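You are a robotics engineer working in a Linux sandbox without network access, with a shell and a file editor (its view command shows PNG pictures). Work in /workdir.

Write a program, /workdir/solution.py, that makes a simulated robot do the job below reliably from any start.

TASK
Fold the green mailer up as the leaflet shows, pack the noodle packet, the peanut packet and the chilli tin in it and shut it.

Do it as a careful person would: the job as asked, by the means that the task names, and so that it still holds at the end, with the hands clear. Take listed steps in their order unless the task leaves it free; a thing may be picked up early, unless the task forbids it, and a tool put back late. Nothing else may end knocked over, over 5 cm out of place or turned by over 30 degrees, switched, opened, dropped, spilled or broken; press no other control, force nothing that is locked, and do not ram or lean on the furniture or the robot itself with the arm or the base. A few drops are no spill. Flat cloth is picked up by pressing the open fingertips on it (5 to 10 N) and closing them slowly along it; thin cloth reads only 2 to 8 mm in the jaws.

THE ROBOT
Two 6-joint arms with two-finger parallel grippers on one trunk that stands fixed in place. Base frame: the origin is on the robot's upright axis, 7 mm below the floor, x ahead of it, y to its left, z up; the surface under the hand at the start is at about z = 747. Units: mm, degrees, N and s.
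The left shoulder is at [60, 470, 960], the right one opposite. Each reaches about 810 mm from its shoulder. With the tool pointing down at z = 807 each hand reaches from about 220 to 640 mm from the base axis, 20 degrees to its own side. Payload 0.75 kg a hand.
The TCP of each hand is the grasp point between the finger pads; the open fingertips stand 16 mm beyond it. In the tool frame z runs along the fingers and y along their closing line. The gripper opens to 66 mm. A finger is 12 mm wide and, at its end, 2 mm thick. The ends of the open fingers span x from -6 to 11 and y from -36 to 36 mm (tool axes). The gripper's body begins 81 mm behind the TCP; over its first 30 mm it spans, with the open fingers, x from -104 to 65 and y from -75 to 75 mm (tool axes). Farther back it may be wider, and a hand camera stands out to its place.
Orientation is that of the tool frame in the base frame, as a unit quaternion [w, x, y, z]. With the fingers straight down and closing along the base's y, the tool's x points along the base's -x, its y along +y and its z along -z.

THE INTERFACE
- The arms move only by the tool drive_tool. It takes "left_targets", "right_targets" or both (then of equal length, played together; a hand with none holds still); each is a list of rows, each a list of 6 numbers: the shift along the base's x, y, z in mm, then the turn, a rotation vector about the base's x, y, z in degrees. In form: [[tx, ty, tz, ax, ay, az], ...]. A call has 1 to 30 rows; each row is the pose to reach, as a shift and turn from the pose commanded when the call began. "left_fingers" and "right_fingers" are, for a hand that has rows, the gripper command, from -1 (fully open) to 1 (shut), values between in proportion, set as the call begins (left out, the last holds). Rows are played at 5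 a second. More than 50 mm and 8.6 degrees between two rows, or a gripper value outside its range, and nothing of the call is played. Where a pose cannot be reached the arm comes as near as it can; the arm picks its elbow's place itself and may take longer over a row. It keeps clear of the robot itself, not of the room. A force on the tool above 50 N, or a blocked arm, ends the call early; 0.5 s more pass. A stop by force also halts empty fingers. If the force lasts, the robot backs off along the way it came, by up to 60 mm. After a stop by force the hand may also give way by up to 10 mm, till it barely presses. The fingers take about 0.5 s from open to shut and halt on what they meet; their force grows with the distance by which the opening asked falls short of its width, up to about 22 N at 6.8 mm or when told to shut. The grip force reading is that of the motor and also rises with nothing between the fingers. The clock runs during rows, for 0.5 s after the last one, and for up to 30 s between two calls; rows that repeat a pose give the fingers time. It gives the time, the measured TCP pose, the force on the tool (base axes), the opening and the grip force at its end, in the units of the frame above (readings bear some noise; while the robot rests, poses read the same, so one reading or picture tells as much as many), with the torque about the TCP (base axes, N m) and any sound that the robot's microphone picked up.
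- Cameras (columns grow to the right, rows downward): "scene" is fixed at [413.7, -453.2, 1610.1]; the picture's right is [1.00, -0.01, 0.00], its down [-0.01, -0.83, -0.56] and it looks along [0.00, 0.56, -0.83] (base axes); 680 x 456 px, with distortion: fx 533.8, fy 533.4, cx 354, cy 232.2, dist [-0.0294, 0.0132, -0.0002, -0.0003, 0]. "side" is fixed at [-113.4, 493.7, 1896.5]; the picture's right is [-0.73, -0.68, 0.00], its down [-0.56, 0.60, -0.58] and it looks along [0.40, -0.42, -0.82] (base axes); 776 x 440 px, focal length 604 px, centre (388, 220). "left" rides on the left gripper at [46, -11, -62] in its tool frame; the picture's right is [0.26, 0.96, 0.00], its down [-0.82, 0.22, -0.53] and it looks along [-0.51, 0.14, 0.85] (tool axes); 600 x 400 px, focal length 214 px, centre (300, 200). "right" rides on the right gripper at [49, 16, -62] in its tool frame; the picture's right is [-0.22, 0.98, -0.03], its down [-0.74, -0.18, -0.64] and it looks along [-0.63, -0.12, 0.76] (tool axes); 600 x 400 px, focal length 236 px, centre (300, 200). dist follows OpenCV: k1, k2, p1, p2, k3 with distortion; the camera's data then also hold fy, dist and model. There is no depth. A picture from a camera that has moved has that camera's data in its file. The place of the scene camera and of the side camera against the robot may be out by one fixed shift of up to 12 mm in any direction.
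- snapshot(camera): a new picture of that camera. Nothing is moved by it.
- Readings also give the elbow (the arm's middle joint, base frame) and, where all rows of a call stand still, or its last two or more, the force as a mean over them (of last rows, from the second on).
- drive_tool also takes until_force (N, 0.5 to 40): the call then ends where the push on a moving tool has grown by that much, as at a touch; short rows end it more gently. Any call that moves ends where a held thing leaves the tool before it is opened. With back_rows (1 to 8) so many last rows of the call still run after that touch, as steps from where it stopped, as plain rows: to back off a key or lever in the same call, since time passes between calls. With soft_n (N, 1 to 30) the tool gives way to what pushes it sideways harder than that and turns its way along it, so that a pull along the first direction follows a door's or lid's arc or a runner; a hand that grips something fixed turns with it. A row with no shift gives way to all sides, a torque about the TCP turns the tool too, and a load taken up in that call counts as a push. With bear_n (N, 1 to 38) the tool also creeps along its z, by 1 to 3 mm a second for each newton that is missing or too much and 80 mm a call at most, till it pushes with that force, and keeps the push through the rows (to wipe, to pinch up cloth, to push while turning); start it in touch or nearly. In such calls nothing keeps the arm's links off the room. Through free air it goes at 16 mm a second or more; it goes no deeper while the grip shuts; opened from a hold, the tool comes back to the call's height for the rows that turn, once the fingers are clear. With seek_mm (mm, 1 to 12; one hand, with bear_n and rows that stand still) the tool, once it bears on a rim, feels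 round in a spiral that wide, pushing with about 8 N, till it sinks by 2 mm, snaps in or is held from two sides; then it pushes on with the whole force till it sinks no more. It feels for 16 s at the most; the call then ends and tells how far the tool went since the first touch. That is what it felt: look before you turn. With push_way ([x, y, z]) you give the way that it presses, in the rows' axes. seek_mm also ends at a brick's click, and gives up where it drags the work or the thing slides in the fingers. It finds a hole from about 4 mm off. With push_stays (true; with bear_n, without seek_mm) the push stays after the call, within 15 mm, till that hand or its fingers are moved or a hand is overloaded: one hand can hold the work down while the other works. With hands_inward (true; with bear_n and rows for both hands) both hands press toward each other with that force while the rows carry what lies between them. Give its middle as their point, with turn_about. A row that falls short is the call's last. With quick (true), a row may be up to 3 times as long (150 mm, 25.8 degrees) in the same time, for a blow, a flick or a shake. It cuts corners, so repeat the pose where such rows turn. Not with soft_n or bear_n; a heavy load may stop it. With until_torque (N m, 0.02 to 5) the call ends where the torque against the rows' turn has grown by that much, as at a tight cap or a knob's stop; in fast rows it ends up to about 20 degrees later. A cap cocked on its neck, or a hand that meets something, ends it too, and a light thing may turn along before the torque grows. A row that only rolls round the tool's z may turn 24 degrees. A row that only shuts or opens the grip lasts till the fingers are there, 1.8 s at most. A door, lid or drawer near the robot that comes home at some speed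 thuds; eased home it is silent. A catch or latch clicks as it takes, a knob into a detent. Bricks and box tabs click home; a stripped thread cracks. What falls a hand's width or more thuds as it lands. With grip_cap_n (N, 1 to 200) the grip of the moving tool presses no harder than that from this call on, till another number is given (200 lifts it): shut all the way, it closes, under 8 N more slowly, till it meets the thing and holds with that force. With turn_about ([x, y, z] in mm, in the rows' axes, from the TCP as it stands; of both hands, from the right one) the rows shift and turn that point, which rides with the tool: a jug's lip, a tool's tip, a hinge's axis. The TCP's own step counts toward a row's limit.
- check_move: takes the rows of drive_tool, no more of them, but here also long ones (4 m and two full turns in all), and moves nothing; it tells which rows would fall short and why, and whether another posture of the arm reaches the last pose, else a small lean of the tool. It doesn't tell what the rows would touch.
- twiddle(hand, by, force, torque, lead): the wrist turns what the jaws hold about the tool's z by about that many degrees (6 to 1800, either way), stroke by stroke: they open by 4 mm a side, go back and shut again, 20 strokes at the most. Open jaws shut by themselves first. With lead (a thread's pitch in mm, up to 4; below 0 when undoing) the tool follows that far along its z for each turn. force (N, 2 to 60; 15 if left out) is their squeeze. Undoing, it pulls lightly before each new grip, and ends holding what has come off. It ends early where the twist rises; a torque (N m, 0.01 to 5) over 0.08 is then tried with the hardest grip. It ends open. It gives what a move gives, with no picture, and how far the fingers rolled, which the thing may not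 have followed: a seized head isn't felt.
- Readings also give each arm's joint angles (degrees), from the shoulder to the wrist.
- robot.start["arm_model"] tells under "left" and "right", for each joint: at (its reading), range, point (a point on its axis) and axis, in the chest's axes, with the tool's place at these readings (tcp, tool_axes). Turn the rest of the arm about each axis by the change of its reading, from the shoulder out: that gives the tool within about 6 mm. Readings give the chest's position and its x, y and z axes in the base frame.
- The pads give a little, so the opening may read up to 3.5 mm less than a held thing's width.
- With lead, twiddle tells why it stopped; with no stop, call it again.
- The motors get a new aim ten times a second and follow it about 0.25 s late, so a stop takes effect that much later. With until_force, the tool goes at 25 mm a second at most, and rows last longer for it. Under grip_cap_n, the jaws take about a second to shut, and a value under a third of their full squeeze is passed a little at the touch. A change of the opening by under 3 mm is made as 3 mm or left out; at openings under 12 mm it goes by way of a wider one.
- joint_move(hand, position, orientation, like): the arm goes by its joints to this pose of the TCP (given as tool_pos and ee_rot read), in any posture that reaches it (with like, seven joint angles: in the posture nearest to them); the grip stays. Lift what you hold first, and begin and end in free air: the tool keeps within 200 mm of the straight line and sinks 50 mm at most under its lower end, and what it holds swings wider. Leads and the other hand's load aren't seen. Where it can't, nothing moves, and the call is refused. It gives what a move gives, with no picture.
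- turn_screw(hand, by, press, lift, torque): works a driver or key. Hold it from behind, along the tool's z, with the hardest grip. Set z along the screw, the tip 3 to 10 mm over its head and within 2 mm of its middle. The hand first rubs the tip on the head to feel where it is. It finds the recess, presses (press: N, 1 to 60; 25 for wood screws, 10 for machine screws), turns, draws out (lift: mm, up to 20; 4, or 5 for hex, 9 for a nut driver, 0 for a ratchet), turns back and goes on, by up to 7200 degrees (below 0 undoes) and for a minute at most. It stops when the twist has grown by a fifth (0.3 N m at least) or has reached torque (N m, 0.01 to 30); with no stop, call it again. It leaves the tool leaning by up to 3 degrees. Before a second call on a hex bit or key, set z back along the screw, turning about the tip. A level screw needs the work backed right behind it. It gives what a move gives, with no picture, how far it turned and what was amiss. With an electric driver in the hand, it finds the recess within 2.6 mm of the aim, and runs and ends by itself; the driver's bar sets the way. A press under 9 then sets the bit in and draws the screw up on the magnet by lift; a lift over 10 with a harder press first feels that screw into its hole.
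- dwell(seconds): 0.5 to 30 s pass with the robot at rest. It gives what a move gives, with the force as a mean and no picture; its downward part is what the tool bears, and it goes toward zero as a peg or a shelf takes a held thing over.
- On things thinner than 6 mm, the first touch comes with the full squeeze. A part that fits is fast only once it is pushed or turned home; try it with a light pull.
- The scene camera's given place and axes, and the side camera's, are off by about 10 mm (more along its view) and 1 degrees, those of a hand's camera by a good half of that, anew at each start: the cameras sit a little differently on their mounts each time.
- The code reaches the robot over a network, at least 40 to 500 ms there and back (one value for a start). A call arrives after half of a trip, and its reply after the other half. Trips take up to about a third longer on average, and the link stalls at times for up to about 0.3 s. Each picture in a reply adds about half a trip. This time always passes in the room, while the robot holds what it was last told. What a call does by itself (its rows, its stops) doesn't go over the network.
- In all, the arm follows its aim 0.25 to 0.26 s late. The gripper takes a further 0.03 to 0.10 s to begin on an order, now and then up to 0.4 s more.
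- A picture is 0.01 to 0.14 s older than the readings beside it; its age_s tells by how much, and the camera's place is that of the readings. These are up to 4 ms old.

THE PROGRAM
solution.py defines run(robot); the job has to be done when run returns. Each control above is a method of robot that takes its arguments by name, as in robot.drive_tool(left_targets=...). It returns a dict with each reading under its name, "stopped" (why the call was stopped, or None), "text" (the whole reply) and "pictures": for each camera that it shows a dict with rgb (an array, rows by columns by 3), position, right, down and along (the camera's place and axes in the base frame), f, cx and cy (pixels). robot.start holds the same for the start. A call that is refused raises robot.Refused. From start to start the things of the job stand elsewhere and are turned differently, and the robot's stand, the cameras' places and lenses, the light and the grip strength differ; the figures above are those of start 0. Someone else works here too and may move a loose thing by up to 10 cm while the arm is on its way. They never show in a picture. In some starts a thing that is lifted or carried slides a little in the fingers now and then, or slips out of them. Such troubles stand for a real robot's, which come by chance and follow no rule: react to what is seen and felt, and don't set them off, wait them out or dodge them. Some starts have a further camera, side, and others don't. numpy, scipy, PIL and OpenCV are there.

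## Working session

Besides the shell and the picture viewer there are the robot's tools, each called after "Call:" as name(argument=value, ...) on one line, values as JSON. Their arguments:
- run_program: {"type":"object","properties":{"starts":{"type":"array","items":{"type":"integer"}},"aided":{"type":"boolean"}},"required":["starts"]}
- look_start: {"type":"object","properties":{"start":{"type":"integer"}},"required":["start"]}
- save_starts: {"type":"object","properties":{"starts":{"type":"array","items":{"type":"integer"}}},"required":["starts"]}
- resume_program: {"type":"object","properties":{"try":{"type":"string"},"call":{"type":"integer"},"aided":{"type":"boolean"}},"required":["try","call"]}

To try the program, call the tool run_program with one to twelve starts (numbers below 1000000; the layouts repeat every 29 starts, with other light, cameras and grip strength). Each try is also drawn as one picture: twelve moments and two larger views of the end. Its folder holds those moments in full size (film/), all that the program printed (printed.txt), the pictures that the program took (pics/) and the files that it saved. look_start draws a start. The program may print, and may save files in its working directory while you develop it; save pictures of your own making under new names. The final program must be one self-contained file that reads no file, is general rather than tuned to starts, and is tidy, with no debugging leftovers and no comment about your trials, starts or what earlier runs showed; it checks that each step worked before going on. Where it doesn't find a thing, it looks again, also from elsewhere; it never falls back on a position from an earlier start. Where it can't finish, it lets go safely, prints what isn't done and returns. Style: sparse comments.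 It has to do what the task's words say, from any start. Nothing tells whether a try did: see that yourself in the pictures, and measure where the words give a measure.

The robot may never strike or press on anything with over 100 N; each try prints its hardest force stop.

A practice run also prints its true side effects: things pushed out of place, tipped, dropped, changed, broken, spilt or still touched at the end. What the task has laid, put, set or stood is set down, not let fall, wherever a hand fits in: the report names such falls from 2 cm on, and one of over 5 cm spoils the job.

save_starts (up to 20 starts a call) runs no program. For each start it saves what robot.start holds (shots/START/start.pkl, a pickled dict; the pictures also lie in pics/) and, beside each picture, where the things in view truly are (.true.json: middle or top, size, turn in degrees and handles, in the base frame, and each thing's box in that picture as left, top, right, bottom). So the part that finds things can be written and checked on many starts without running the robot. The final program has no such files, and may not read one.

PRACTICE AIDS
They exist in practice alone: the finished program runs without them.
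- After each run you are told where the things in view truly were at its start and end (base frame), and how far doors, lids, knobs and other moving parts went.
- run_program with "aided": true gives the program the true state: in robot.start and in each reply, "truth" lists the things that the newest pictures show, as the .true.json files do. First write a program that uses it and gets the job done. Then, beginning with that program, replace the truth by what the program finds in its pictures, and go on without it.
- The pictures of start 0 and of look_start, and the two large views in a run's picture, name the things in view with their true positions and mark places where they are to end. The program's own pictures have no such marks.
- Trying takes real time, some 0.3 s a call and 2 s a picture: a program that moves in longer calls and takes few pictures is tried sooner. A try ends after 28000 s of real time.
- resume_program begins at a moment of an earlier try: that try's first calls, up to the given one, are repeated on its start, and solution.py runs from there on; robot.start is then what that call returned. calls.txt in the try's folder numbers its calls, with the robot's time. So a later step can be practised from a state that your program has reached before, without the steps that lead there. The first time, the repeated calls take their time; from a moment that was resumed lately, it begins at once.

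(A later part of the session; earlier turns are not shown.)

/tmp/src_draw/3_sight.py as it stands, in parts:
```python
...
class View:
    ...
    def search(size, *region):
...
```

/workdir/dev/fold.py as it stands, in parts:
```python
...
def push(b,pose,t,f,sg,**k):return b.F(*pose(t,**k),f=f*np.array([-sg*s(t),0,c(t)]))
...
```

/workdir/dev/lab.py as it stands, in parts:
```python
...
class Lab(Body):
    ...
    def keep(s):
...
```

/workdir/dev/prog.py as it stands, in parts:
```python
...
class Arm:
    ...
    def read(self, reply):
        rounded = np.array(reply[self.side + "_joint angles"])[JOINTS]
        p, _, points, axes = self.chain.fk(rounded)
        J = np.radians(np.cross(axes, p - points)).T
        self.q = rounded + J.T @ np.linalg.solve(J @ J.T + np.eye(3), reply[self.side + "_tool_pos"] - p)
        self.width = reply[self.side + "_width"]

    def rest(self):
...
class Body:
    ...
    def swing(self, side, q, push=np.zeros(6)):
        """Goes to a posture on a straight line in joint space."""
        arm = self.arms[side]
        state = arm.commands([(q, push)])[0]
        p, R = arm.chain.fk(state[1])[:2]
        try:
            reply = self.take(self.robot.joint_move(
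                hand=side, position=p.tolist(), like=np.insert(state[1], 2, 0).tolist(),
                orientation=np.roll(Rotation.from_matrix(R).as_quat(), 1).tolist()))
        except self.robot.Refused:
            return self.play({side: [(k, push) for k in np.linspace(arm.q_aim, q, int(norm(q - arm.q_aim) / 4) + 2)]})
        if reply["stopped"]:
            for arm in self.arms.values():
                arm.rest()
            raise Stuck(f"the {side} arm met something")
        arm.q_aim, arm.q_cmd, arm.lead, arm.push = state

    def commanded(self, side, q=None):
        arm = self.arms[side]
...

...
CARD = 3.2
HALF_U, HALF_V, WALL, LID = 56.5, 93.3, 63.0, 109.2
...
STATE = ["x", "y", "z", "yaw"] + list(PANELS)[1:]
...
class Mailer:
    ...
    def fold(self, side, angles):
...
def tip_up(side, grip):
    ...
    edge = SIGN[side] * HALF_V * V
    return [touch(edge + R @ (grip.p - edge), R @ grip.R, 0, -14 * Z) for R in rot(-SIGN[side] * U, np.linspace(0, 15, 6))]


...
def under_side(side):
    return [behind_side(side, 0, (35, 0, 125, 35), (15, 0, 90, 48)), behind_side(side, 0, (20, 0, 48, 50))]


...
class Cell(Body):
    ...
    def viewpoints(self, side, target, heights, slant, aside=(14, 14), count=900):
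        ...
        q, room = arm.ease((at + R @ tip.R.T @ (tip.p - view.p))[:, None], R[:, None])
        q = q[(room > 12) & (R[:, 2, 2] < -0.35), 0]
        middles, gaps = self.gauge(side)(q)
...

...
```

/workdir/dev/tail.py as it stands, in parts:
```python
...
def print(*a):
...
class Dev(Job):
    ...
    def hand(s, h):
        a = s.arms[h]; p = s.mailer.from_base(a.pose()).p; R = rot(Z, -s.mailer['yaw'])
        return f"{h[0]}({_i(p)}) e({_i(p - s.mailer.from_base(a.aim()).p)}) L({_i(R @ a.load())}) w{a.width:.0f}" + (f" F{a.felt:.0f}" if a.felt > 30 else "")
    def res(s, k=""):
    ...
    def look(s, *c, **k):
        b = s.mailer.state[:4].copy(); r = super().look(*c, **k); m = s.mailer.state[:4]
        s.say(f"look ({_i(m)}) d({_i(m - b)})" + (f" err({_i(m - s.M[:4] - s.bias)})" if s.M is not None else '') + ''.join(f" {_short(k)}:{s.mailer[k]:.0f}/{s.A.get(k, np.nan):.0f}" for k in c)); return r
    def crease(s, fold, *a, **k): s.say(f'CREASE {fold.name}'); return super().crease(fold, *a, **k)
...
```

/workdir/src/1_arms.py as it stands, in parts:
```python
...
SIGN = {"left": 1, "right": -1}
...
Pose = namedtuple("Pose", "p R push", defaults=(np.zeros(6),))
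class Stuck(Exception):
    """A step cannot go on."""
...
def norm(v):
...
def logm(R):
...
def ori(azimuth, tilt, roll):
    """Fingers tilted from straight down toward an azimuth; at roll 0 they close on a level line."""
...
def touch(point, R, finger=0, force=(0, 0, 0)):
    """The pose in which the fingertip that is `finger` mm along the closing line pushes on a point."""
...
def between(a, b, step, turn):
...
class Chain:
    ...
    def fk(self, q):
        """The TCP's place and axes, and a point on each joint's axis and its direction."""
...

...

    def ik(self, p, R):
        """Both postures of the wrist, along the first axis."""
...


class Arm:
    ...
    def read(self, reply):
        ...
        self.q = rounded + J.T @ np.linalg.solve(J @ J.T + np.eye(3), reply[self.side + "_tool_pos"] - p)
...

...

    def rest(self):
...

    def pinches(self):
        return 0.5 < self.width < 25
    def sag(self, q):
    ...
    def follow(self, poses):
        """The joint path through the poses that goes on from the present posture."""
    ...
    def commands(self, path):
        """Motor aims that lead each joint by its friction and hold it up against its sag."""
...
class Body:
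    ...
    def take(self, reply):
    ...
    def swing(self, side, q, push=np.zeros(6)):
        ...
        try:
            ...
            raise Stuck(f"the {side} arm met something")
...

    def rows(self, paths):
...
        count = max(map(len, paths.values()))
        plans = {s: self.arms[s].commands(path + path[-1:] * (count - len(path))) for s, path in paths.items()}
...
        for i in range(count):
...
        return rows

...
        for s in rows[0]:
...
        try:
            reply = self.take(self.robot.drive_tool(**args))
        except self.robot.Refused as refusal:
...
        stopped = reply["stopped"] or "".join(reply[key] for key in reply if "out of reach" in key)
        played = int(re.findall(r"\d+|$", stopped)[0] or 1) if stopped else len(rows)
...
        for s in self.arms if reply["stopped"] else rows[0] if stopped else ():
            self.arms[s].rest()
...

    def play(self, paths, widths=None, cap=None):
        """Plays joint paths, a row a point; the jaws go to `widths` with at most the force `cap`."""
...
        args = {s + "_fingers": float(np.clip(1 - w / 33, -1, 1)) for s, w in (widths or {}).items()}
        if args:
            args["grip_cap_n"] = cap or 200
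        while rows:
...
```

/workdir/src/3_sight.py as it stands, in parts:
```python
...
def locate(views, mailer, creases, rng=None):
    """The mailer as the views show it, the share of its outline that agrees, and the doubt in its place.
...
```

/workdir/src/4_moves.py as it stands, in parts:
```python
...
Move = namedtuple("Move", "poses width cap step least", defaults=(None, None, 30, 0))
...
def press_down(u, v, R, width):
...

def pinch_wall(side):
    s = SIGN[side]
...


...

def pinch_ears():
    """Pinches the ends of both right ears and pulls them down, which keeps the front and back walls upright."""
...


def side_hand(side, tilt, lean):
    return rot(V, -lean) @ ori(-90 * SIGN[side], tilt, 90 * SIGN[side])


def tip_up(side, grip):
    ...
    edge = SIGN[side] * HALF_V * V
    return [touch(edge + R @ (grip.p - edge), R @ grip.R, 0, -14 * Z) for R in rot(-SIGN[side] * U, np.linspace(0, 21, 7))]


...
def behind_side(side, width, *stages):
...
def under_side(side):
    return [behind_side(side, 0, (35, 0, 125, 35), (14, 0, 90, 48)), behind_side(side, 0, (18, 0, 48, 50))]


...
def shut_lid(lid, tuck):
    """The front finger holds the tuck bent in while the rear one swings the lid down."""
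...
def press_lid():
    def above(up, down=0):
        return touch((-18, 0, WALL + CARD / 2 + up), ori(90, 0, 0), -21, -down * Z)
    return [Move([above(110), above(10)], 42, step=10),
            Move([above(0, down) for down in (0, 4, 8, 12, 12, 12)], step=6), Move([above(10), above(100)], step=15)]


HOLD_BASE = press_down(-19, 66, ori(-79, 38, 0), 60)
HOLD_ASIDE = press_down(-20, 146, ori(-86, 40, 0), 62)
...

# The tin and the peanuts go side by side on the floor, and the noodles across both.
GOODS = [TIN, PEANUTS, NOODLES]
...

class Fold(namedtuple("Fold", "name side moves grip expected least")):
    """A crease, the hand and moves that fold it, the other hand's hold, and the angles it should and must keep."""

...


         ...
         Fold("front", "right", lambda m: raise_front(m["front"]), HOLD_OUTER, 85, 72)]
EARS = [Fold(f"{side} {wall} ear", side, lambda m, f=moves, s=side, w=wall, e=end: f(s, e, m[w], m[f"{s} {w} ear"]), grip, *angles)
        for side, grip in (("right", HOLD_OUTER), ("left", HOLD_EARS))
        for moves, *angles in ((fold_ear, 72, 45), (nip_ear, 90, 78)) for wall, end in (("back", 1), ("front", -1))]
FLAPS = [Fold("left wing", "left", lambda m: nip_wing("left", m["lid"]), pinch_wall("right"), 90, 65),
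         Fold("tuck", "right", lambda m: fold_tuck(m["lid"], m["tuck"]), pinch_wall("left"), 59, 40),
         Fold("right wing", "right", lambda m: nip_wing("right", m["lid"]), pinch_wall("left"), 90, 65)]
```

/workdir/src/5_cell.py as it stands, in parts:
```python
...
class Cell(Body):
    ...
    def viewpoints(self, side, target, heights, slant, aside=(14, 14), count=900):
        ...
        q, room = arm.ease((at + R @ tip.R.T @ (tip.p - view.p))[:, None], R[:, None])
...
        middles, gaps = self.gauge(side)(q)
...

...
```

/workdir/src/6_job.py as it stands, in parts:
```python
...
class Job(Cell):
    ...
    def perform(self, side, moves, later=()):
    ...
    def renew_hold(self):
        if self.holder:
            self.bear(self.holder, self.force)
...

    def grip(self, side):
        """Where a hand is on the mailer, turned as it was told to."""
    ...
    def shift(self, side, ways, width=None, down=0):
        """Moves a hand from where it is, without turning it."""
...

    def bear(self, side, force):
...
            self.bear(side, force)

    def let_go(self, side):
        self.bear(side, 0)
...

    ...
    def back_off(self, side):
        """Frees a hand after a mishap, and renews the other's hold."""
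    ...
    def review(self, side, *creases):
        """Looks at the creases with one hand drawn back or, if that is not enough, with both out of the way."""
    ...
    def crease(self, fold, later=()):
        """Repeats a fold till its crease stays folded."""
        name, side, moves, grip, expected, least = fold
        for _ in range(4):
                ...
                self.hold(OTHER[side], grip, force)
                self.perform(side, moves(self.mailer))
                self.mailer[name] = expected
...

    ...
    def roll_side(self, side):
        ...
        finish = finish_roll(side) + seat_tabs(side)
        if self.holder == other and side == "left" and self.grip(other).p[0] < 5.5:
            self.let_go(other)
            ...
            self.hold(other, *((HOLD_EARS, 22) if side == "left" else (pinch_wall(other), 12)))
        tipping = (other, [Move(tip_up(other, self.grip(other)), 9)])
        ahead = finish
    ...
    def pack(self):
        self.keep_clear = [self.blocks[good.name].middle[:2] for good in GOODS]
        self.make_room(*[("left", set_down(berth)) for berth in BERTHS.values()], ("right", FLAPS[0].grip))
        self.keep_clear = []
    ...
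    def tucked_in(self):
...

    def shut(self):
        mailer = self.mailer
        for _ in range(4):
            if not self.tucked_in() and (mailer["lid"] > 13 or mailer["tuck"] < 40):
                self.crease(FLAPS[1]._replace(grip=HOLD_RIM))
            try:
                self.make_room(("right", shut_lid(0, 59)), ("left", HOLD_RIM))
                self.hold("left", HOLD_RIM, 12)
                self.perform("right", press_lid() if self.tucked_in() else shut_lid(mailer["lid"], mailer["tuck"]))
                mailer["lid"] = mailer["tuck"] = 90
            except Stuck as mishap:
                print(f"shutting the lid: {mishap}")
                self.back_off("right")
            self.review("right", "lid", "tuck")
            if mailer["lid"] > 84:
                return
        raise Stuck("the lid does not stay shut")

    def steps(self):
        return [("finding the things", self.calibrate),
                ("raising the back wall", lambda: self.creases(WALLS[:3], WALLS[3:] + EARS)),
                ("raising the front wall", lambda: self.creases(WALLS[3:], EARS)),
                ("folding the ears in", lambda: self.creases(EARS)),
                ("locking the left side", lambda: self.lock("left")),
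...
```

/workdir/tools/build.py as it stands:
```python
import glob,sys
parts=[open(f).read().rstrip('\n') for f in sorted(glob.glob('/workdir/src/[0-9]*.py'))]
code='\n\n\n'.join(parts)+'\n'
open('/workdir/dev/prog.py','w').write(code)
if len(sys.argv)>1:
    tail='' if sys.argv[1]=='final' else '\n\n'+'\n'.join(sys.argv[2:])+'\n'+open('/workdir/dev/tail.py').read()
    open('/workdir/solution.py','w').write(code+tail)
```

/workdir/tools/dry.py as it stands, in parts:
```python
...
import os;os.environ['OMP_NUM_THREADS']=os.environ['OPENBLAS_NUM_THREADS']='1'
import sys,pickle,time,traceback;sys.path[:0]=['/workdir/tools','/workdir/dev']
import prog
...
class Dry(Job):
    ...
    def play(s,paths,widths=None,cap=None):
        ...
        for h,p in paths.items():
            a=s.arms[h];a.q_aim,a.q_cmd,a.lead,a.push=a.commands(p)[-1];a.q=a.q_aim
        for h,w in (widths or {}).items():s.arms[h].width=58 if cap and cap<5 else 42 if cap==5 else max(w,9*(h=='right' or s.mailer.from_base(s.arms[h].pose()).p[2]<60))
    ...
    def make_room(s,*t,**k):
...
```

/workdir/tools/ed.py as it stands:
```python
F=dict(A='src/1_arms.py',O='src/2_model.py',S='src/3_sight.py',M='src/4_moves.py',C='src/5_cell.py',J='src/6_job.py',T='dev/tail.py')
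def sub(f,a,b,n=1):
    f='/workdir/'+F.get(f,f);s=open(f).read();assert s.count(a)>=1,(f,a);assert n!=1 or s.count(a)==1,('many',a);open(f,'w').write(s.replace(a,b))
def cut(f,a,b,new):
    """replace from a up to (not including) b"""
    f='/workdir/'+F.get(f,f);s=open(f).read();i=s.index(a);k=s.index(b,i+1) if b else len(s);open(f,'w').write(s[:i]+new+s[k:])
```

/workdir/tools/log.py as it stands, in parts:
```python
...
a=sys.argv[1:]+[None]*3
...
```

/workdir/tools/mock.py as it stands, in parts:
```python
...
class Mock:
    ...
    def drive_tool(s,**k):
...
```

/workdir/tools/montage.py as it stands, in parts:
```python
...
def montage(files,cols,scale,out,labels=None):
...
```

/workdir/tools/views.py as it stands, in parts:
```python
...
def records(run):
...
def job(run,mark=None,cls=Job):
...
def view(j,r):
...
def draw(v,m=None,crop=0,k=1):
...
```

```bash
cd /workdir && cat > /tmp/e.py <<'E'
import sys;sys.path.insert(0,'/workdir/tools')
from ed import *
sub('A','''        self.width = reply[self.side + "_width"]
''','''        self.width, self.felt = reply[self.side + "_width"], norm(reply[self.side + "_contact_force"])
''')
cut('A','    def commanded(self',None,'''    def rows(self, paths):
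        """For each row and hand the state that it leads to, in steps that the robot's solver can follow."""
        count = max(map(len, paths.values()))
        plans = {s: self.arms[s].commands(path + path[-1:] * (count - len(path))) for s, path in paths.items()}
        rows, last = [], {s: self.arms[s].q_cmd for s in plans}
        for i in range(count):
            goals = {s: plan[i][1] for s, plan in plans.items()}
            parts = max(self.arms[s].chain.steps(last[s], goals[s]) for s in plans)
            for k in np.arange(1, parts + 1) / parts:
                rows.append({s: (plan[i][0], last[s] + k * (goals[s] - last[s]), *plan[i][2:]) for s, plan in plans.items()})
            last = goals
        return rows

    def drive(self, rows, **args):
        """Plays rows in one call; tells how many were played and what ended it early."""
        for s in rows[0]:
            p, R = self.arms[s].chain.fk(np.array([self.arms[s].q_cmd] + [row[s][1] for row in rows]))[:2]
            args[s + "_targets"] = np.c_[p[1:] - p[0], logm(R[1:] @ R[0].T)].tolist()
        try:
            reply = self.take(self.robot.drive_tool(**args))
        except self.robot.Refused as refusal:
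            raise Stuck(refusal) from None
        stopped = reply["stopped"] or "".join(reply[key] for key in reply if "out of reach" in key)
        played = int(re.findall(r"\\d+|$", stopped)[0] or 1) if stopped else len(rows)
        for s, state in rows[:played][-1].items():
            self.arms[s].note(state)
        for s in self.arms if reply["stopped"] else rows[0] if stopped else ():
            self.arms[s].rest()
        return played, stopped

    def play(self, paths, widths=None, cap=None):
        """Plays joint paths, a row a point; the jaws go to `widths` with at most the force `cap`."""
        rows, halts = self.rows(paths), 0
        still = {s: [(arm.q_aim, arm.push)] for s, arm in self.arms.items()}
        args = {s + "_fingers": float(np.clip(1 - w / 33, -1, 1)) for s, w in (widths or {}).items()}
        if args:
            args["grip_cap_n"] = cap or 200
        while rows:
            played, stopped = self.drive(rows[:30], **args)
            last, rows, args, halts = rows[-1:], rows[played:], {}, halts + bool(stopped)
            if halts > 3 or stopped and not re.search("left the tool|from this posture", stopped):
                raise Stuck(stopped)
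            if stopped:
                rows = self.rows({**still, **{s: [row[s][::3] for row in rows or last] for s in last[0]}})
''')
sub('A','''        arm.q_aim, arm.q_cmd, arm.lead, arm.push = state

''','''        arm.note(state)

''')
sub('A','''    def rest(self):
        self.q_aim, self.q_cmd = self.q, self.q - self.sag(self.q)
        self.lead, self.push = np.zeros(6), np.zeros(6)
''','''    def note(self, state):
        self.q_aim, self.q_cmd, self.lead, self.push = state

    def rest(self):
        self.note((self.q, self.q - self.sag(self.q), np.zeros(6), np.zeros(6)))
''')
sub('A','''    def ik(self, p, R):''','''    def steps(self, a, b):
        """How many rows it takes from one posture to another."""
        ends = [Pose(*self.fk(q)[:2]) for q in (a, b)]
        return max(len(between(*ends, 45, 8)), int(abs(b[3] - a[3]) / 7) + 1)

    def ik(self, p, R):''')
cut('J','    def bear(self','    def let_go','''    def bear(self, side, force):
        """Presses a hand down in stages and short of the force stop, which counts the joints' friction in."""
        now = -self.arms[side].push[2]
        goal = min(force, now + 15, max(10, now + 41 - self.arms[side].felt))
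        self.shift(side, np.zeros((4, 3)), down=np.linspace(now, goal, 5)[1:])
        if now + 15 == goal < force:
            self.bear(side, force)

''')
sub('J','''            self.bear(self.holder, self.force)
''','''            self.bear(self.holder, self.force)
            self.push = self.arms[self.holder].push
''')
sub('C','''        q = q[(room > 12) & (R[:, 2, 2] < -0.35), 0]''','''        q = q[(room > 12) & (R[:, 2, 2] < -0.35) & (np.abs(q[..., 0, 0]) < 95), 0]''')
sub('M','np.linspace(0, 15, 6))]','np.linspace(0, 21, 7))]')
sub('M','(15, 0, 90, 48)), behind_side(side, 0, (20, 0, 48, 50))]','(14, 0, 90, 48)), behind_side(side, 0, (18, 0, 48, 50))]')
sub('T','w{a.width:.0f}"','w{a.width:.0f}" + (f" F{a.felt:.0f}" if a.felt > 30 else "")')
E
python3 /tmp/e.py; python3 tools/log.py 138_start13 289 356 1 | cut -c1-170
```

```text
138_start13 289 look (426,-217,746,22) Lfe:90/93
289 STEP 4 locking the left side
289 PLACE (346,-171,746,-7)
289 PLACE (386,-190,746,7)
291 r(7,-96,4) e(-1,0,-2) L(-25,-12,-3) w2 M=385,-192,745,10,0 Rfe=88 Rbe=89
297 r(5,-94,4) e(-1,-1,-1) L(0,1,-14) w2 M=385,-193,754,10,5 Router=6
299 r(5,-92,4) e(0,0,0) L(-14,-6,-2) w2 M=385,-192,746,10,0 Router=0
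302 look (384,-194,746,9) Louter:0/-0
302 PRINT locking the left side: the side does not lie on the finger
309 r(-26,-122,85) e(0,1,2) L(9,2,-10) w28 back=84
315 look (384,-194,746,9) Louter:-0/-0 Ltop:8/1 Linner:-7/0
321 r(12,-89,10) e(3,1,5) L(17,6,-15) w2 M=388,-192,745,11,0 Rfe=93 back=88 Rbe=93
322 r(11,-91,6) e(-1,-2,-4) L(-10,-3,-13) w2 back=92 Rbe=90
325 PLACE (357,-179,746,-6)
327 ? left hand out of reach, approached as far as the arm can: row 4 (row 4: the arm can't take that pose from this posture; short by 8.0 mm and 3.0 degrees)
327 PRINT locking the left side: row 4 (row 4: the arm can't take that pose from this posture; short by 8.0 mm and 3.0 degrees)
334 r(-21,-116,86) e(1,2,-0) L(1,-1,5) w28 back=84
340 look (388,-194,746,11) Louter:-0/-0 Ltop:2/1 Linner:-1/0
346 r(13,-87,9) e(4,3,4) L(13,4,-9) w2 M=392,-191,745,13,0 back=89 Rbe=94
347 r(12,-89,6) e(-1,-1,-3) L(-4,-1,-22) w2 back=92
350 PLACE (352,-178,746,-6)
352 ? left hand out of reach, approached as far as the arm can: row 5 (row 5: the arm can't take that pose from this posture; short by 15.0 mm and 6.0 degrees)
352 PRINT locking the left side: row 5 (row 5: the arm can't take that pose from this posture; short by 15.0 mm and 6.0 degrees)
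```

```bash
cd /workdir && cat > /tmp/e.py <<'E'
import sys;sys.path.insert(0,'/workdir/tools')
from ed import *
cut('M','def pinch_ears():','def side_hand','''def pinch_ears(back):
    """Pinches the ends of both right ears and pulls them down, which draws the walls almost upright."""
    def jaws(z):
        return touch((9, -90, z), side_hand("right", -2, 28))

    high = jaws(5 + np.clip((86 - back) / 1.1, 0, 9))
    return [Move([jaws(85), jaws(25), high], 36), Move([high] * 6 + [jaws(5)] * 2, 0, least=0.8)]


''')
cut('M','HOLD_BASE = ','# The tin and','''class Hold(namedtuple("Hold", "side moves force")):
    """The hand that holds the mailer, the moves that take it there, and how hard it presses down."""

    def task(self, mailer):
        return self.side, self.moves(mailer)


HOLD_BASE = Hold("left", lambda m: press_down(-19, 66, ori(-79, 38, 0), 60), 27)
HOLD_ASIDE = Hold("left", lambda m: press_down(-20, 146, ori(-86, 40, 0), 62), 27)
HOLD_OUTER = Hold("left", lambda m: press_down(18, 114, ori(-86, 40, 0), 40), 27)
HOLD_EARS = Hold("right", lambda m: pinch_ears(m["back"]), 22)
HOLD_LEFT = Hold("left", lambda m: pinch_wall("left"), 17)
HOLD_RIGHT = Hold("right", lambda m: pinch_wall("right"), 17)
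HOLD_RIM = Hold("left", lambda m: press_rim(), 12)

''')
sub('M','def pinch_wall(side):','''def press_rim():
    return [Move([touch((28, 91 + up, WALL + CARD / 2 + up), ori(-90, 56, 90)) for up in (40, 15, 4, 0, 0)], 0)]


def pinch_wall(side):''')
cut('M','class Fold(','WALLS = ','''class Fold(namedtuple("Fold", "name side moves hold expected least")):
    """A crease, the hand and moves that fold it, the other hand's hold, and the angles it should and must keep."""

    def tasks(self, mailer):
        return [(self.side, self.moves(mailer)), self.hold.task(mailer)]


''')
sub('M','m[f"{s} {w} ear"]), grip, *angles)\n        for side, grip in','m[f"{s} {w} ear"]), hold, *angles)\n        for side, hold in')
sub('M','m["lid"]), pinch_wall("right"), 90','m["lid"]), HOLD_RIGHT, 90')
sub('M','), pinch_wall("left"), ','), HOLD_LEFT, ',2)
cut('J','        name, side, moves, grip, expected','                self.perform(side, moves(self','''        name, side, moves, hold, expected, least = fold
        for _ in range(4):
            try:
                if self.holder != hold.side and hold.moves(self.mailer)[-1].width == 0:
                    self.make_room(hold.task(self.mailer))
                    self.hold(*hold.task(self.mailer), hold.force)
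                self.make_room(*fold.tasks(self.mailer), later=later)
                self.hold(*hold.task(self.mailer), hold.force)
''')
cut('J','        if self.holder == other and side == "left"','        tipping = ','''        if self.holder == other and side == "left" and (self.grip(other).p[0] < 5.5 or mailer["back"] > 90):
            self.let_go(other)
            self.look()
        if side == "left" or self.holder != other:
            hold = HOLD_EARS if side == "left" else HOLD_LEFT
            self.hold(*hold.task(mailer), hold.force)
''')
sub('J','("right", FLAPS[0].grip))','HOLD_RIGHT.task(self.mailer))')
sub('J','FLAPS[1]._replace(grip=HOLD_RIM)','FLAPS[1]._replace(hold=HOLD_RIM)')
sub('J','''("left", HOLD_RIM))
                self.hold("left", HOLD_RIM, 12)''','''HOLD_RIM.task(mailer))
                self.hold(*HOLD_RIM.task(mailer), HOLD_RIM.force)''')
sub('T',"for k in c)); return r","for k in c + tuple(k for k in ('front', 'back') if k not in c and abs(s.mailer[k] - s.A.get(k, np.nan)) > 2.5))); return r")
sub('tools/dry.py',"a.q_aim,a.q_cmd,a.lead,a.push=a.commands(p)[-1]","a.note(a.commands(p)[-1])")
E
python3 /tmp/e.py; python3 tools/build.py; grep -n "commanded\|\.grip\b[^(]" src/*.py dev/tail.py; python3 tools/dry.py 0 1; sed -n '/^def locate/,/^def /p' src/3_sight.py
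```

```text
0 / / 10>390,-94,-5 / 10>390,-115,-3 / 10>395,-99,-8 / / 10>377,-60,-16 / 10>373,-56,-8 / / | 608s 91h cpu36
1 / / 10>381,-162,1 / 10>413,-192,11 / 10>336,-141,-13 / 10>343,-132,-10 / 10>370,-66,-16 / 10>362,-63,-10 / / | 627s 100h cpu43
def locate(views, mailer, creases, rng=None):
    """The mailer as the views show it, the share of its outline that agrees, and the doubt in its place.

    The named creases may have any angle. With a random generator the search reaches far.
    """
    named = [STATE.index(name) for name in creases]
    springy = ["lid"] if mailer["right top"] > 10 else [k for k in ("front", "back") if mailer[k] > 10 > mailer["left top"]]
    walls = [STATE.index(name) for name in springy]
    steps, price = np.zeros((2, len(STATE)))
    for keys, step, cost in (([0, 1], 48, 0.06), (3, 16, 0.2), (walls, 12, 0.5), (named, 24, 0.04)):
        steps[keys], price[keys] = step, cost

    def score(state):
        frames = Mailer(state).frames()
        return sum(view.cover(*frames) for view in views) - np.abs(state - mailer.state) @ price

    state = mailer.state
    if rng:
        state = breed(lambda states: [-score(s) for s in states], state, Mailer([70, 70, 0, 15]).state, rng)
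    state = climb(score, climb(score, state, Mailer(steps[:4]).state, 4), steps, 4)
    for k in named:
        other = max((np.r_[state[:k], angle, state[k + 1:]] for angle in range(-75, 121, 15)), key=score)
        if score(other) > score(state) + 3:
            state = climb(score, other, steps, 4)
    seen = Mailer(state)
    if score(state) < score(np.r_[mailer.state[:4], state[4:]]) + 5 * len(views):
        seen.state[:4] = mailer.state[:4]
    spread = np.r_[5, 5, 0.3, 3, np.where(np.abs(state[4:]) < 3, 0.7, 2.5)]
    spread[walls + named] = 8
    doubt = fit(views, seen, spread, (8, 5, 3, 3))[1]
    good, bad = np.sum([view.agreement(*seen.frames()) for view in views], 0)
    seen.state = np.where(steps > 0, seen.state, mailer.state)
    return seen, good / (good + bad + 10), np.max(doubt[[0, 1, 3]] / [1, 1, 0.6])


def level_grid(low, high, cell):
```

```bash
cd /workdir && python3 - <<'E'
import sys;sys.path.insert(0,'/workdir/tools')
from ed import *
sub('J','mailer["back"] > 90):','abs(mailer["back"] - 86) > 4):')
E
python3 tools/build.py dev "RESUME=('138_start9',8)"
```

```text
(no output)
```

Call:
resume_program(try="138_start9", call=465, aided=true)

```text
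start 9: the program ran to its end; ended at 931 s after 57 calls; force stops 0; side effects: none; picture: runs/139_start9/film.png
truly, at the start (base frame, mm): green mailer middle [350.0, -169.0, 741.0], turned -113.0 degrees; noodle packet middle [324.0, 170.0, 757.0], turned 108.0 degrees; green mailer inside top [354.0, -171.0, 743.0], turned -113.0 degrees; peanut packet middle [416.0, 168.0, 756.0], turned -6.0 degrees; chilli tin middle [494.0, 169.0, 756.0], turned 104.0 degrees; green mailer front wall middle [269.0, -135.0, 741.0], turned to 0.0 degrees (shut 90.0, open 0.0); green mailer left front ear middle [314.0, -29.0, 741.0], turned to -0.0 degrees (shut 90.0, open 0.0); green mailer left outer wall middle [398.0, -54.0, 741.0], turned to -0.0 degrees (shut 90.0, open 0.0); green mailer back wall middle [431.0, -203.0, 741.0], turned to -0.0 degrees (shut 90.0, open 0.0); green mailer right front ear middle [225.0, -241.0, 741.0], turned to -0.0 degrees (shut 90.0, open 0.0); green mailer right outer wall middle [301.0, -284.0, 741.0], turned to -0.0 degrees (shut 90.0, open 0.0); green mailer left wall top middle [412.0, -22.0, 741.0], turned to 0.0 degrees (shut 90.0, open 0.0); green mailer left back ear middle [474.0, -97.0, 741.0], turned to 0.0 degrees (shut 90.0, open 0.0); green mailer right wall top middle [288.0, -316.0, 741.0], turned to 0.0 degrees (shut 90.0, open 0.0); green mailer right back ear middle [385.0, -309.0, 741.0], turned to 0.0 degrees (shut 90.0, open 0.0); green mailer left inner wall middle [425.0, 10.0, 741.0], turned to 0.0 degrees (shut 90.0, open 0.0)
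truly, at the end (base frame, mm): green mailer middle [367.0, -67.0, 741.0], turned -98.0 degrees; noodle packet middle [375.0, -71.0, 769.0], turned 82.0 degrees; green mailer inside top [371.0, -67.0, 743.0], turned -98.0 degrees; peanut packet middle [376.0, -41.0, 751.0], turned -10.0 degrees; chilli tin middle [366.0, -107.0, 751.0], turned 84.0 degrees; napkin middle [513.0, 380.0, 756.0], its own corners [[543.0, 425.0, 758.0], [610.0, 304.0, 749.0], [462.0, 320.0, 740.0], [414.0, 461.0, 740.0]], 25% lying open; green mailer right wall top middle [355.0, -156.0, 805.0], turned to 80.4 degrees (shut 90.0, open 0.0); green mailer right outer wall middle [355.0, -159.0, 773.0], turned to 89.6 degrees (shut 90.0, open 0.0); green mailer right back ear middle [386.0, -160.0, 771.0], turned to 89.5 degrees (shut 90.0, open 0.0); green mailer right inner wall middle [356.0, -152.0, 774.0], turned to 98.9 degrees (shut 90.0, open 0.0); small goods board middle [417.0, 183.0, 743.0], turned -88.0 degrees; green mailer right lid wing middle [358.0, -146.0, 779.0], turned to 95.5 degrees (shut 90.0, open 0.0); green mailer lid middle [368.0, -67.0, 802.0], turned to 91.4 degrees (shut 90.0, open 0.0); green mailer back wall middle [423.0, -74.0, 773.0], turned to 90.9 degrees (shut 90.0, open 0.0); green mailer tuck flap middle [314.0, -60.0, 772.0], turned to 88.2 degrees (shut 90.0, open 0.0); green mailer front wall middle [311.0, -59.0, 772.0], turned to 89.4 degrees (shut 90.0, open 0.0)
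truly, parts that move: green mailer front wall turns from 90 (shut) to 0 (open) degrees: 0 at the start, 0 to 148.3 on the way, 89.4 at the end; green mailer left front ear turns from 90 (shut) to 0 (open) degrees: -0 at the start, -33.9 to 172 on the way, 89.7 at the end; green mailer left outer wall turns from 90 (shut) to 0 (open) degrees: -0 at the start, -0.1 to 90.5 on the way, 89.6 at the end; green mailer back wall turns from 90 (shut) to 0 (open) degrees: -0 at the start, -0 to 91.1 on the way, 90.9 at the end; green mailer right front ear turns from 90 (shut) to 0 (open) degrees: -0 at the start, -23.8 to 172 on the way, 89.5 at the end; green mailer right outer wall turns from 90 (shut) to 0 (open) degrees: -0 at the start, -0.9 to 90.4 on the way, 89.6 at the end; green mailer left wall top turns from 90 (shut) to 0 (open) degrees: 0 at the start, 0 to 98.1 on the way, 85.9 at the end; green mailer left back ear turns from 90 (shut) to 0 (open) degrees: 0 at the start, -18.6 to 172 on the way, 89.7 at the end
STUCK step 8: the lid does not stay shut
marks 0:0 1:53 2:116 3:155 4:255 5:292 6:325 7:405 8:465 sim 931 real 195
```

```bash
cd /workdir && python3 tools/log.py 139 465 600 1 | cut -c1-170; cat tools/views.py | head -30
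```

```text
139_start9 465 STEP 8 shutting the lid
467 l(-41,119,114) e(-1,-1,-2) L(-2,3,1) w28 Linner=94
482 r(27,1,145) e(-1,1,6) L(2,3,-5) w58 lid=12 tuck=109
483 r(22,1,144) e(1,1,3) L(-1,-1,0) w43 tuck=116
484 r(-29,2,83) e(0,2,4) L(0,0,-1) w42 lid=65
485 !  stopped in row 6 (right hand): the held thing left the tool; the commanded pose is now the measured one lid=71 tuck=103
486 r(-39,1,74) e(0,1,1) L(-3,-5,3) w42 M=366,-66,741,-7,0 lid=83 tuck=96
487 r(-39,1,64) e(0,1,-1) L(-1,-3,-10) w42 lid=91 tuck=88
492 look (374,-64,740,-7) lid:82/91 tuck:91/88
501 look (374,-64,740,-7) lid:82/91 tuck:95/88
510 look (374,-64,740,-7) lid:81/91 tuck:93/88
518 look (374,-64,740,-7) lid:82/91 tuck:96/88
518 PRINT STUCK step 8: the lid does not stay shut
522 PRINT marks 0:0 1:53 2:116 3:155 4:255 5:292 6:325 7:405 8:465 sim 931 real 195
"""access to the pictures and states that a dev run kept"""
import os;os.environ['OMP_NUM_THREADS']=os.environ['OPENBLAS_NUM_THREADS']='1'
import sys,pickle,glob;sys.path[:0]=['/workdir/tools','/workdir/dev']
from prog import *
from montage import montage
np.set_printoptions(precision=1,suppress=True,linewidth=200)
class Mock:
    class Refused(Exception):pass
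    def __init__(s,st):s.start=st
def folder(run):return glob.glob(f'/workdir/runs/{run}'+('' if '_' in run else '_*'))[0]
def records(run):
    out=[]
    with open(folder(run)+'/views.pkl','rb') as f:
        try:
            while 1:out.append(pickle.load(f))
        except EOFError:return out
def unpack(t):
    k,v=t
    return Block(*v) if k=='Block' else Pose(*v) if k=='Pose' else Mailer(v) if k=='Mailer' else {a:unpack(b) for a,b in v.items()} if k=='dict' else v
def job(run,mark=None,cls=Job):
    st,marks=pickle.load(open(folder(run)+'/marks.pkl','rb'));j=cls(Mock(st));d=marks[max(marks) if mark is None else mark][1]
    j.__dict__.update({k:unpack(v) for k,v in d[0].items()})
    for h,a in j.arms.items():a.__dict__.update({k:unpack(v) for k,v in d[1][h].items()})
    for k,c in j.cameras.items():c.fix[:]=d[2][k]['fix'][1];c.cast=d[2][k]['cast'][1];j.first[k].place()
    return j
def view(j,r):
    for h,a in j.arms.items():a.q=r['q'][h];a.width=r['w'][h];a.rest()
    for k,c in j.cameras.items():c.fix[:]=r['fix'][k]
    if r['state'] is not None:j.mailer=Mailer(r['state'])
    return View(j.cameras[r['name']],{**r['data'],'rgb':cv2.imdecode(r['data']['rgb'],1)})
```

```bash
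cd /workdir && sed -n '30,60p' tools/views.py; sed -n '1,150p' src/3_sight.py
```

```text
    return View(j.cameras[r['name']],{**r['data'],'rgb':cv2.imdecode(r['data']['rgb'],1)})
def draw(v,m=None,crop=0,k=1):
    im=cv2.resize(v.rgb[...,::-1].astype(np.uint8),None,fx=k,fy=k)
    if m is not None:
        R,t=m.frames()
        for i,p in enumerate(PANELS.values()):cv2.polylines(im,[np.round(8*((v.project(p.outline@R[i].T+t[i])+.5)*k-.5)).astype(np.int32)],True,(255,0,255),1,cv2.LINE_AA,3)
        if crop:c=(v.project(m.state[:3]+60*Z)*k).astype(int);im=cv2.copyMakeBorder(im,*[crop*2]*4,0)[c[1]+crop:c[1]+3*crop,c[0]+crop:c[0]+3*crop]
    return im.copy()
if __name__=='__main__':
    j=job(sys.argv[1]);N=[int(a) for a in sys.argv[2:]];rs=[r for r in records(sys.argv[1]) if r['n'] in N]
    montage([draw(view(j,r),j.mailer,170*(r['name'] not in SIGN)) if r['name'] not in SIGN else cv2.resize(draw(view(j,r),j.mailer),(340,227),interpolation=cv2.INTER_AREA) for r in rs],min(4,len(rs)),1,'/workdir/view/a.png',[f"{r['n']} {r['name']}" for r in rs])
# ---------------------------------------------------------------- sight

def sample(image, px):
    px = np.atleast_3d(px.T).T.astype(np.float32) if px.ndim < 3 else px.astype(np.float32)
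    out = cv2.remap(image, px[..., 0], px[..., 1], cv2.INTER_LINEAR, borderMode=cv2.BORDER_CONSTANT)
    return out[0] if len(out) == 1 else out


def climb(score, x, steps, halvings):
    """Raises a score by steps along each coordinate."""
    best = score(x)
    moves = np.diag(steps)[np.flatnonzero(steps)].astype(float)
    for _ in range(halvings):
        before = -np.inf
        while best > before:
            before = best
            for move in np.vstack([moves, -moves]):
                tried = score(x + move)
                if tried > best:
                    best, x = tried, x + move
        moves /= 2
    return x


def breed(cost, x, spread, rng):
    """Lowers a cost, which takes many points at once, by scattering ever closer round the best ones."""
    best, costs = x[None], cost(x[None])
    for count, share in ((300, 1), (200, 0.4), (150, 0.16), (100, 0.06)):
        new = rng.choice(best, count) + rng.normal(size=(count, len(x))) * spread * share
        best, costs = np.vstack([best, new]), np.r_[costs, cost(new)]
        best, costs = best[np.argsort(costs)[:6]], np.sort(costs)[:6]
    return best[0]


class Camera:
    """A camera's corrections: the joint offsets of its arm, and the shift and turn on its mount."""

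    def __init__(self, arm=None):
        self.arm = arm
        self.fix = np.zeros(12)
        self.cast = np.zeros(2)
        self.spread = np.array([2, 2, 2, 4, 2, 4, 6, 6, 6, 0.7, 0.7, 0.7] if arm else [1] * 6 + [10, 10, 20, 1, 1, 1])
        self.jitter = np.repeat([0.5, 0.1] if arm else [0.3, 0.02], 3)
        if arm:
            arm.offset = self.fix[:6]


class View:
    """A picture, with a map that is 1 on green, -1 on other lit things and near 0 on the dark robot."""

    def __init__(self, camera, data):
        self.camera = camera
        self.q = camera.arm and camera.arm.q
        axes = np.transpose([data["right"], data["down"], data["along"]])
        self.given = np.array(data["position"], float), Rotation.from_matrix(axes).as_matrix()
        self.f = np.array([data["f"], data.get("fy", data["f"])], float)
        self.centre = np.array([data["cx"], data["cy"]], float) - 0.5
        self.dist = data.get("dist")
        self.rgb = cv2.GaussianBlur(np.asarray(data["rgb"], np.float32), (0, 0), 0.7)
        self.size = np.array(self.rgb.shape[1::-1])
        self.light = self.rgb.max(2) / np.float32(max(140, np.percentile(self.rgb[::3, ::3].min(2), 90)))
        logs = np.log(self.rgb + 6)
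        chroma = logs[..., [1]] - logs[..., [0, 2]]
        grey = (self.light > 0.65) & (self.rgb.max(2) < 250) & (np.abs(chroma - [-0.08, 0.08]).max(2) < 0.22)
        if grey.mean() > 0.03:
            camera.cast = np.median(chroma[grey][::7], 0)
        self.chroma = (chroma - camera.cast).astype(np.float32)
        green = np.clip(np.minimum(self.chroma[..., 0], 3 * self.chroma[..., 1]) / 0.12 - 1.5, -1, 1)
        self.lit = np.clip((self.light - 0.42) / 0.15, 0, 1)
        self.green = np.where(green > 0, green, green * self.lit)
        self.place()

    def place(self):
        """Applies the camera's corrections, and notes how each of them moves it."""
        (p, R), arm, fix = self.given, self.camera.arm, self.camera.fix
        joints = np.zeros((6, 6))
        if arm:
            p0, R0 = arm.chain.fk(self.q)[:2]
            p1, R1, points, axes = arm.chain.fk(self.q + arm.offset)
            p, R, joints = p1 + R1 @ R0.T @ (p - p0), R1 @ R0.T @ R, twist(axes, points)
        self.p, self.R = p + R @ fix[6:9], R @ expm(fix[9:])
        self.twists = np.vstack([joints, slide(R.T), twist(R.T, self.p)])

    def project(self, points):
        local = (points - self.p) @ self.R
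        xy = local[..., :2] / np.maximum(local[..., 2:], 5.0)
        if self.dist is not None:
            k1, k2, p1, p2, k3 = self.dist
            r2 = np.minimum(np.sum(xy * xy, -1, keepdims=True), 2.0)
            xy = xy * (1 + r2 * (k1 + r2 * (k2 + r2 * k3)) + 2 * xy.clip(-2, 2) @ [[p2], [p1]]) + r2 * [p2, p1]
        return np.clip(xy * self.f + self.centre, -4000, 4000)

    def hide(self, middles, radii):
        """Discounts what is not green where balls of the robot cover the picture."""
        depth = (middles - self.p) @ self.R[:, 2]
        for px, size in zip(self.project(middles[depth > 60]), (radii * self.f[0] / depth)[depth > 60]):
            cv2.circle(self.lit, px.astype(int).tolist(), int(size), 0, -1)
        self.green = np.where(self.green > 0, self.green, self.green * (self.lit > 0))

    def mask(self, R, t):
        px = np.round(8 * self.project(turned(R[EDGE_PANEL], EDGE_POINT) + t[EDGE_PANEL])).astype(np.int32)
        mask = np.zeros(self.green.shape, np.uint8)
        for outline in np.split(px, np.flatnonzero(np.diff(EDGE_PANEL)) + 1):
            cv2.fillPoly(mask, [outline], 1, shift=3)
        return mask

    def cover(self, R, t):
        """The green less the other area, in square cm, that the panels cover."""
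        mask = self.mask(R, t)
        return cv2.mean(self.green, mask)[0] * cv2.countNonZero(mask) * ((self.p[2] - t[0, 2]) / self.f[0] / 8) ** 2

    def agreement(self, R, t):
        """How many edge samples of the silhouette lie where green ends, and how many clearly do not."""
        _, points, px, normal = self.outline(R, t)
        if len(px) < 2:
            return 0, 0
        gap = normal * np.maximum(2.5, 4 * self.f[0] / norm(points - self.p))[:, None]
        inside, outside = sample(self.green, px - gap), sample(self.green, px + gap)
        return np.sum((inside > 0.5) & (outside < -0.5)), np.sum((inside < -0.5) | (outside > 0.5))

    def outline(self, R, t):
        """The edge samples on the mailer's silhouette: their panels, places, pixels and outward normals."""
        R_, t_ = R[EDGE_PANEL], t[EDGE_PANEL]
        points = turned(R_, EDGE_POINT) + t_
        px = self.project(points)
        along, out, up = (self.project(points + turned(R_, way)) - px for way in (EDGE_ALONG, EDGE_OUT, Z))
        normal = unit(along[:, ::-1] * [1, -1])
        normal *= np.sign(np.sum(normal * out, 1, keepdims=True))
        points = points + R_[:, :, 2] * np.sign(np.sum(normal * up, 1, keepdims=True)) * CARD / 2
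        px, depth, mask = self.project(points), (points - self.p) @ self.R[:, 2:], self.mask(R, t)
        seen = (depth[:, 0] > 25) & (px > 5).all(1) & (px < self.size - 6).all(1)
        for gap in (2.0, np.maximum(4.5, 5 * self.f[0] / np.maximum(depth, 25))):
            seen &= sample(mask, px + normal * gap) == 0
        return EDGE_PANEL[seen], points[seen], px[seen], normal[seen]

    def edges(self, R, t, reach):
        """Where green ends near the silhouette: the panels, the offsets, and the offsets' change with a twist."""
        panels, points, px, normal = self.outline(R, t)
        if len(px) < 2:
            return panels[:0], np.zeros(0), np.zeros((0, 6))
        s = np.arange(-reach - 4, reach + 4.1, 0.5)
        line = px[:, None] + normal[:, None] * s[:, None]
        green, shade = sample(self.green, line), sample(self.rgb, line) @ [0.5, 0.2, 0.3]
        step, rise = (np.roll(shade, -k, 1) - np.roll(shade, k, 1) for k in (1, 6))
        good = (np.roll(green, 6, 1) > 0) & (np.roll(green, -6, 1) < -0.3) & (rise > 0.12 * shade)
        good &= (step >= np.roll(step, 1, 1)) & (step > np.roll(step, -1, 1)) & (step > 0.15 * rise)
        good[:, :8] = good[:, -8:] = False
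        i = np.flatnonzero(good.any(1))
        k = np.where(good, np.abs(s), np.inf)[i].argmin(1)
        a, b, c = (step[i, k + j] for j in (-1, 0, 1))
```

```bash
cd /workdir && sed -n '150,200p' src/3_sight.py; cat > /tmp/a.py <<'E'
import sys;sys.path[:0]=['/workdir/tools']
from views import *
j=job('139');rs=[r for r in records('139') if 488<=r['n']<=492];print([(r['n'],r['name']) for r in rs])
vs=[view(j,r) for r in rs];print(dict(zip(STATE,j.mailer.state.round())));print(rs[0]['A'])
seen,sh,d=locate(vs,j.mailer,('lid','tuck'));print(sh,d,seen['lid'])
montage([draw(v,m,170*(r['name'] not in SIGN),2 if r['name'] not in SIGN else 1) for m in (seen,) for v,r in zip(vs,rs)],3,1,'/workdir/view/a.png',[r['name'] for r in rs])
E
python3 /tmp/a.py
```

```text
        a, b, c = (step[i, k + j] for j in (-1, 0, 1))
        slope = np.sum((self.project(points[i, None] + np.eye(3)) - px[i, None]) * normal[i, None], 2)
        return panels[i], s[k] + 0.25 * (a - c) / (a - 2 * b + c), np.c_[np.cross(points[i], slope), slope]


def fit(views, mailer, spread, reaches, cameras=()):
    """Moves the mailer, and the given cameras, onto the edges in the views.

    Returns how many edges agree in each view, and the doubt left in the mailer's state.
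    """
    n = len(STATE)
    prior = np.diag(1 / (np.concatenate([spread] + [camera.spread for camera in cameras]) ** 2 + 1e-6))
    moved = np.concatenate([np.zeros(n)] + [camera.fix for camera in cameras])
    for reach in reaches:
        frames, twists, rows = mailer.frames(), mailer.twists(), []
        for view in views:
            view.place()
            panels, offsets, slopes = view.edges(*frames, reach)
            own = -slopes @ view.twists.T
            J = np.hstack([slopes @ twists.T * MOVED_BY[panels]] + [own * (c is view.camera) for c in cameras])
            rows.append((J, own[:, 6:] * view.camera.jitter, offsets, offsets.copy()))
        scale = max(0.5, reach / 5)
        for _ in range(4):
            H, g, shakes = prior.copy(), -prior @ moved, []
            for J, shake, offsets, rest in rows:
                w = 1 / (scale ** 2 + rest ** 2) / 4
                shakes.append(np.linalg.solve(shake.T * w @ shake + np.eye(6), shake.T * w))
                steady = (J - shake @ (shakes[-1] @ J)).T * w
                H, g = H + steady @ J, g + steady @ offsets
            step = np.linalg.solve(H, g)
            for (J, shake, offsets, rest), solver in zip(rows, shakes):
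                rest[:] = offsets - J @ step
                rest -= shake @ (solver @ rest)
        moved += step
        mailer.state += step[:n]
        for camera, part in zip(cameras, step[n:].reshape(-1, 12)):
            camera.fix += part
    for view in views:
        view.place()
    return np.array([np.sum(np.abs(row[3]) < 1.2) for row in rows]), np.sqrt(np.diag(np.linalg.inv(H)))


def locate(views, mailer, creases, rng=None):
    """The mailer as the views show it, the share of its outline that agrees, and the doubt in its place.

    The named creases may have any angle. With a random generator the search reaches far.
    """
    named = [STATE.index(name) for name in creases]
    springy = ["lid"] if mailer["right top"] > 10 else [k for k in ("front", "back") if mailer[k] > 10 > mailer["left top"]]
    walls = [STATE.index(name) for name in springy]
    steps, price = np.zeros((2, len(STATE)))
[(490, 'scene'), (491, 'side'), (492, 'right')]
{'x': np.float64(374.0), 'y': np.float64(-63.0), 'z': np.float64(740.0), 'yaw': np.float64(-7.0), 'front': np.float64(89.0), 'back': np.float64(89.0), 'lid': np.float64(90.0), 'tuck': np.float64(90.0), 'left outer': np.float64(90.0), 'left top': np.float64(81.0), 'left inner': np.float64(99.0), 'left front ear': np.float64(90.0), 'left back ear': np.float64(90.0), 'left wing': np.float64(99.0), 'right outer': np.float64(90.0), 'right top': np.float64(81.0), 'right inner': np.float64(99.0), 'right front ear': np.float64(90.0), 'right back ear': np.float64(90.0), 'right wing': np.float64(86.0)}
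{'front': 89.3, 'left front ear': 89.6, 'left outer': 89.9, 'back': 91.1, 'right front ear': 89.7, 'right outer': 89.6, 'left top': 85.8, 'left back ear': 89.6, 'right top': 80.4, 'right back ear': 89.5, 'left inner': 93.5, 'lid': 91.3, 'right wing': 95.6, 'left wing': 95.0, 'tuck': 88.3, 'right inner': 98.5}
0.9521586931155193 0.476769766771402 81.7928881742864
```

View /workdir/view/a.png

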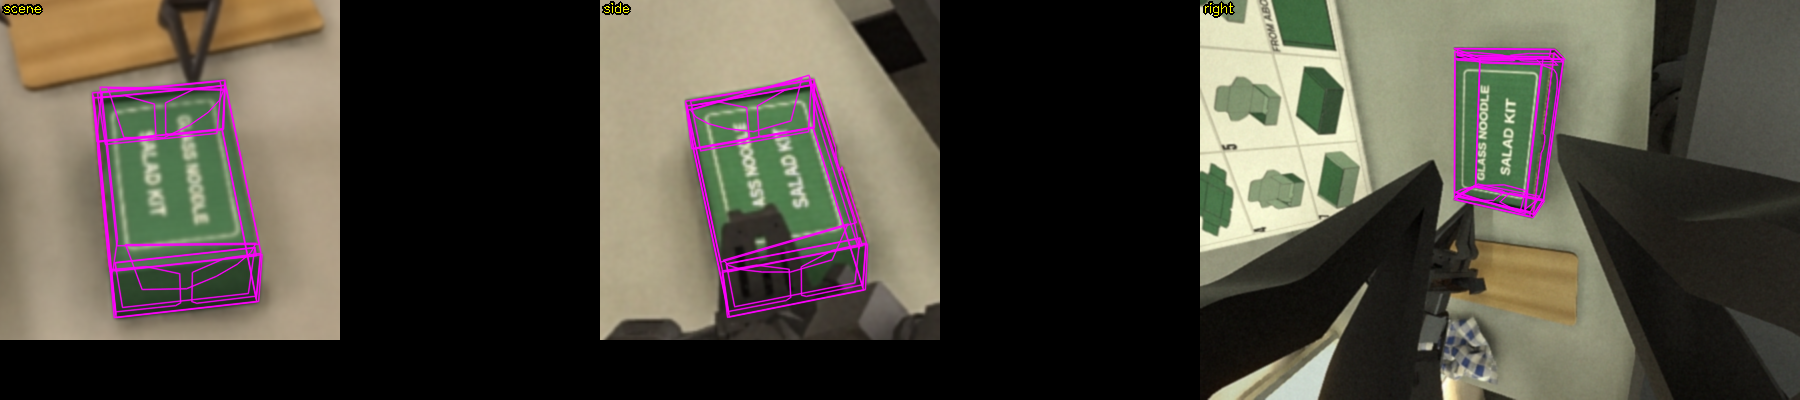

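```bash
cd /workdir && python3 - <<'E'
import sys;sys.path.insert(0,'/workdir/tools')
from ed import *
cut('J','    def shut(self):','    def steps','''    def shut(self):
        """Shuts the lid till it is felt to be level with the rim and seen to stay down."""
        mailer = self.mailer
        for _ in range(4):
            level = False
            if not self.tucked_in() and (mailer["lid"] > 13 or mailer["tuck"] < 40):
                self.crease(FLAPS[1]._replace(hold=HOLD_RIM))
            try:
                self.make_room(("right", shut_lid(0, 59)), HOLD_RIM.task(mailer))
                self.hold(*HOLD_RIM.task(mailer), HOLD_RIM.force)
                self.perform("right", press_lid() if self.tucked_in() else shut_lid(mailer["lid"], mailer["tuck"]))
                level = abs(self.grip("right").p[2] - WALL) < 7
                mailer["lid"] = mailer["tuck"] = 90
                self.shift("right", [10 * Z, 100 * Z])
            except Stuck as mishap:
                print(f"shutting the lid: {mishap}")
                self.back_off("right")
            self.review("right", "lid", "tuck")
            if level and mailer["lid"] > 76 and self.tucked_in():
                return
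        raise Stuck("the lid does not stay shut")

''')
sub('M','''    return [Move([above(110), above(10)], 42, step=10),
            Move([above(0, down) for down in (0, 4, 8, 12, 12, 12)], step=6), Move([above(10), above(100)], step=15)]''','''    return [Move([above(110), above(10)], 42, step=10), Move([above(0, down) for down in (0, 4, 8, 12, 12, 12)], step=6)]''')
E
python3 tools/build.py dev
```

```text
(no output)
```

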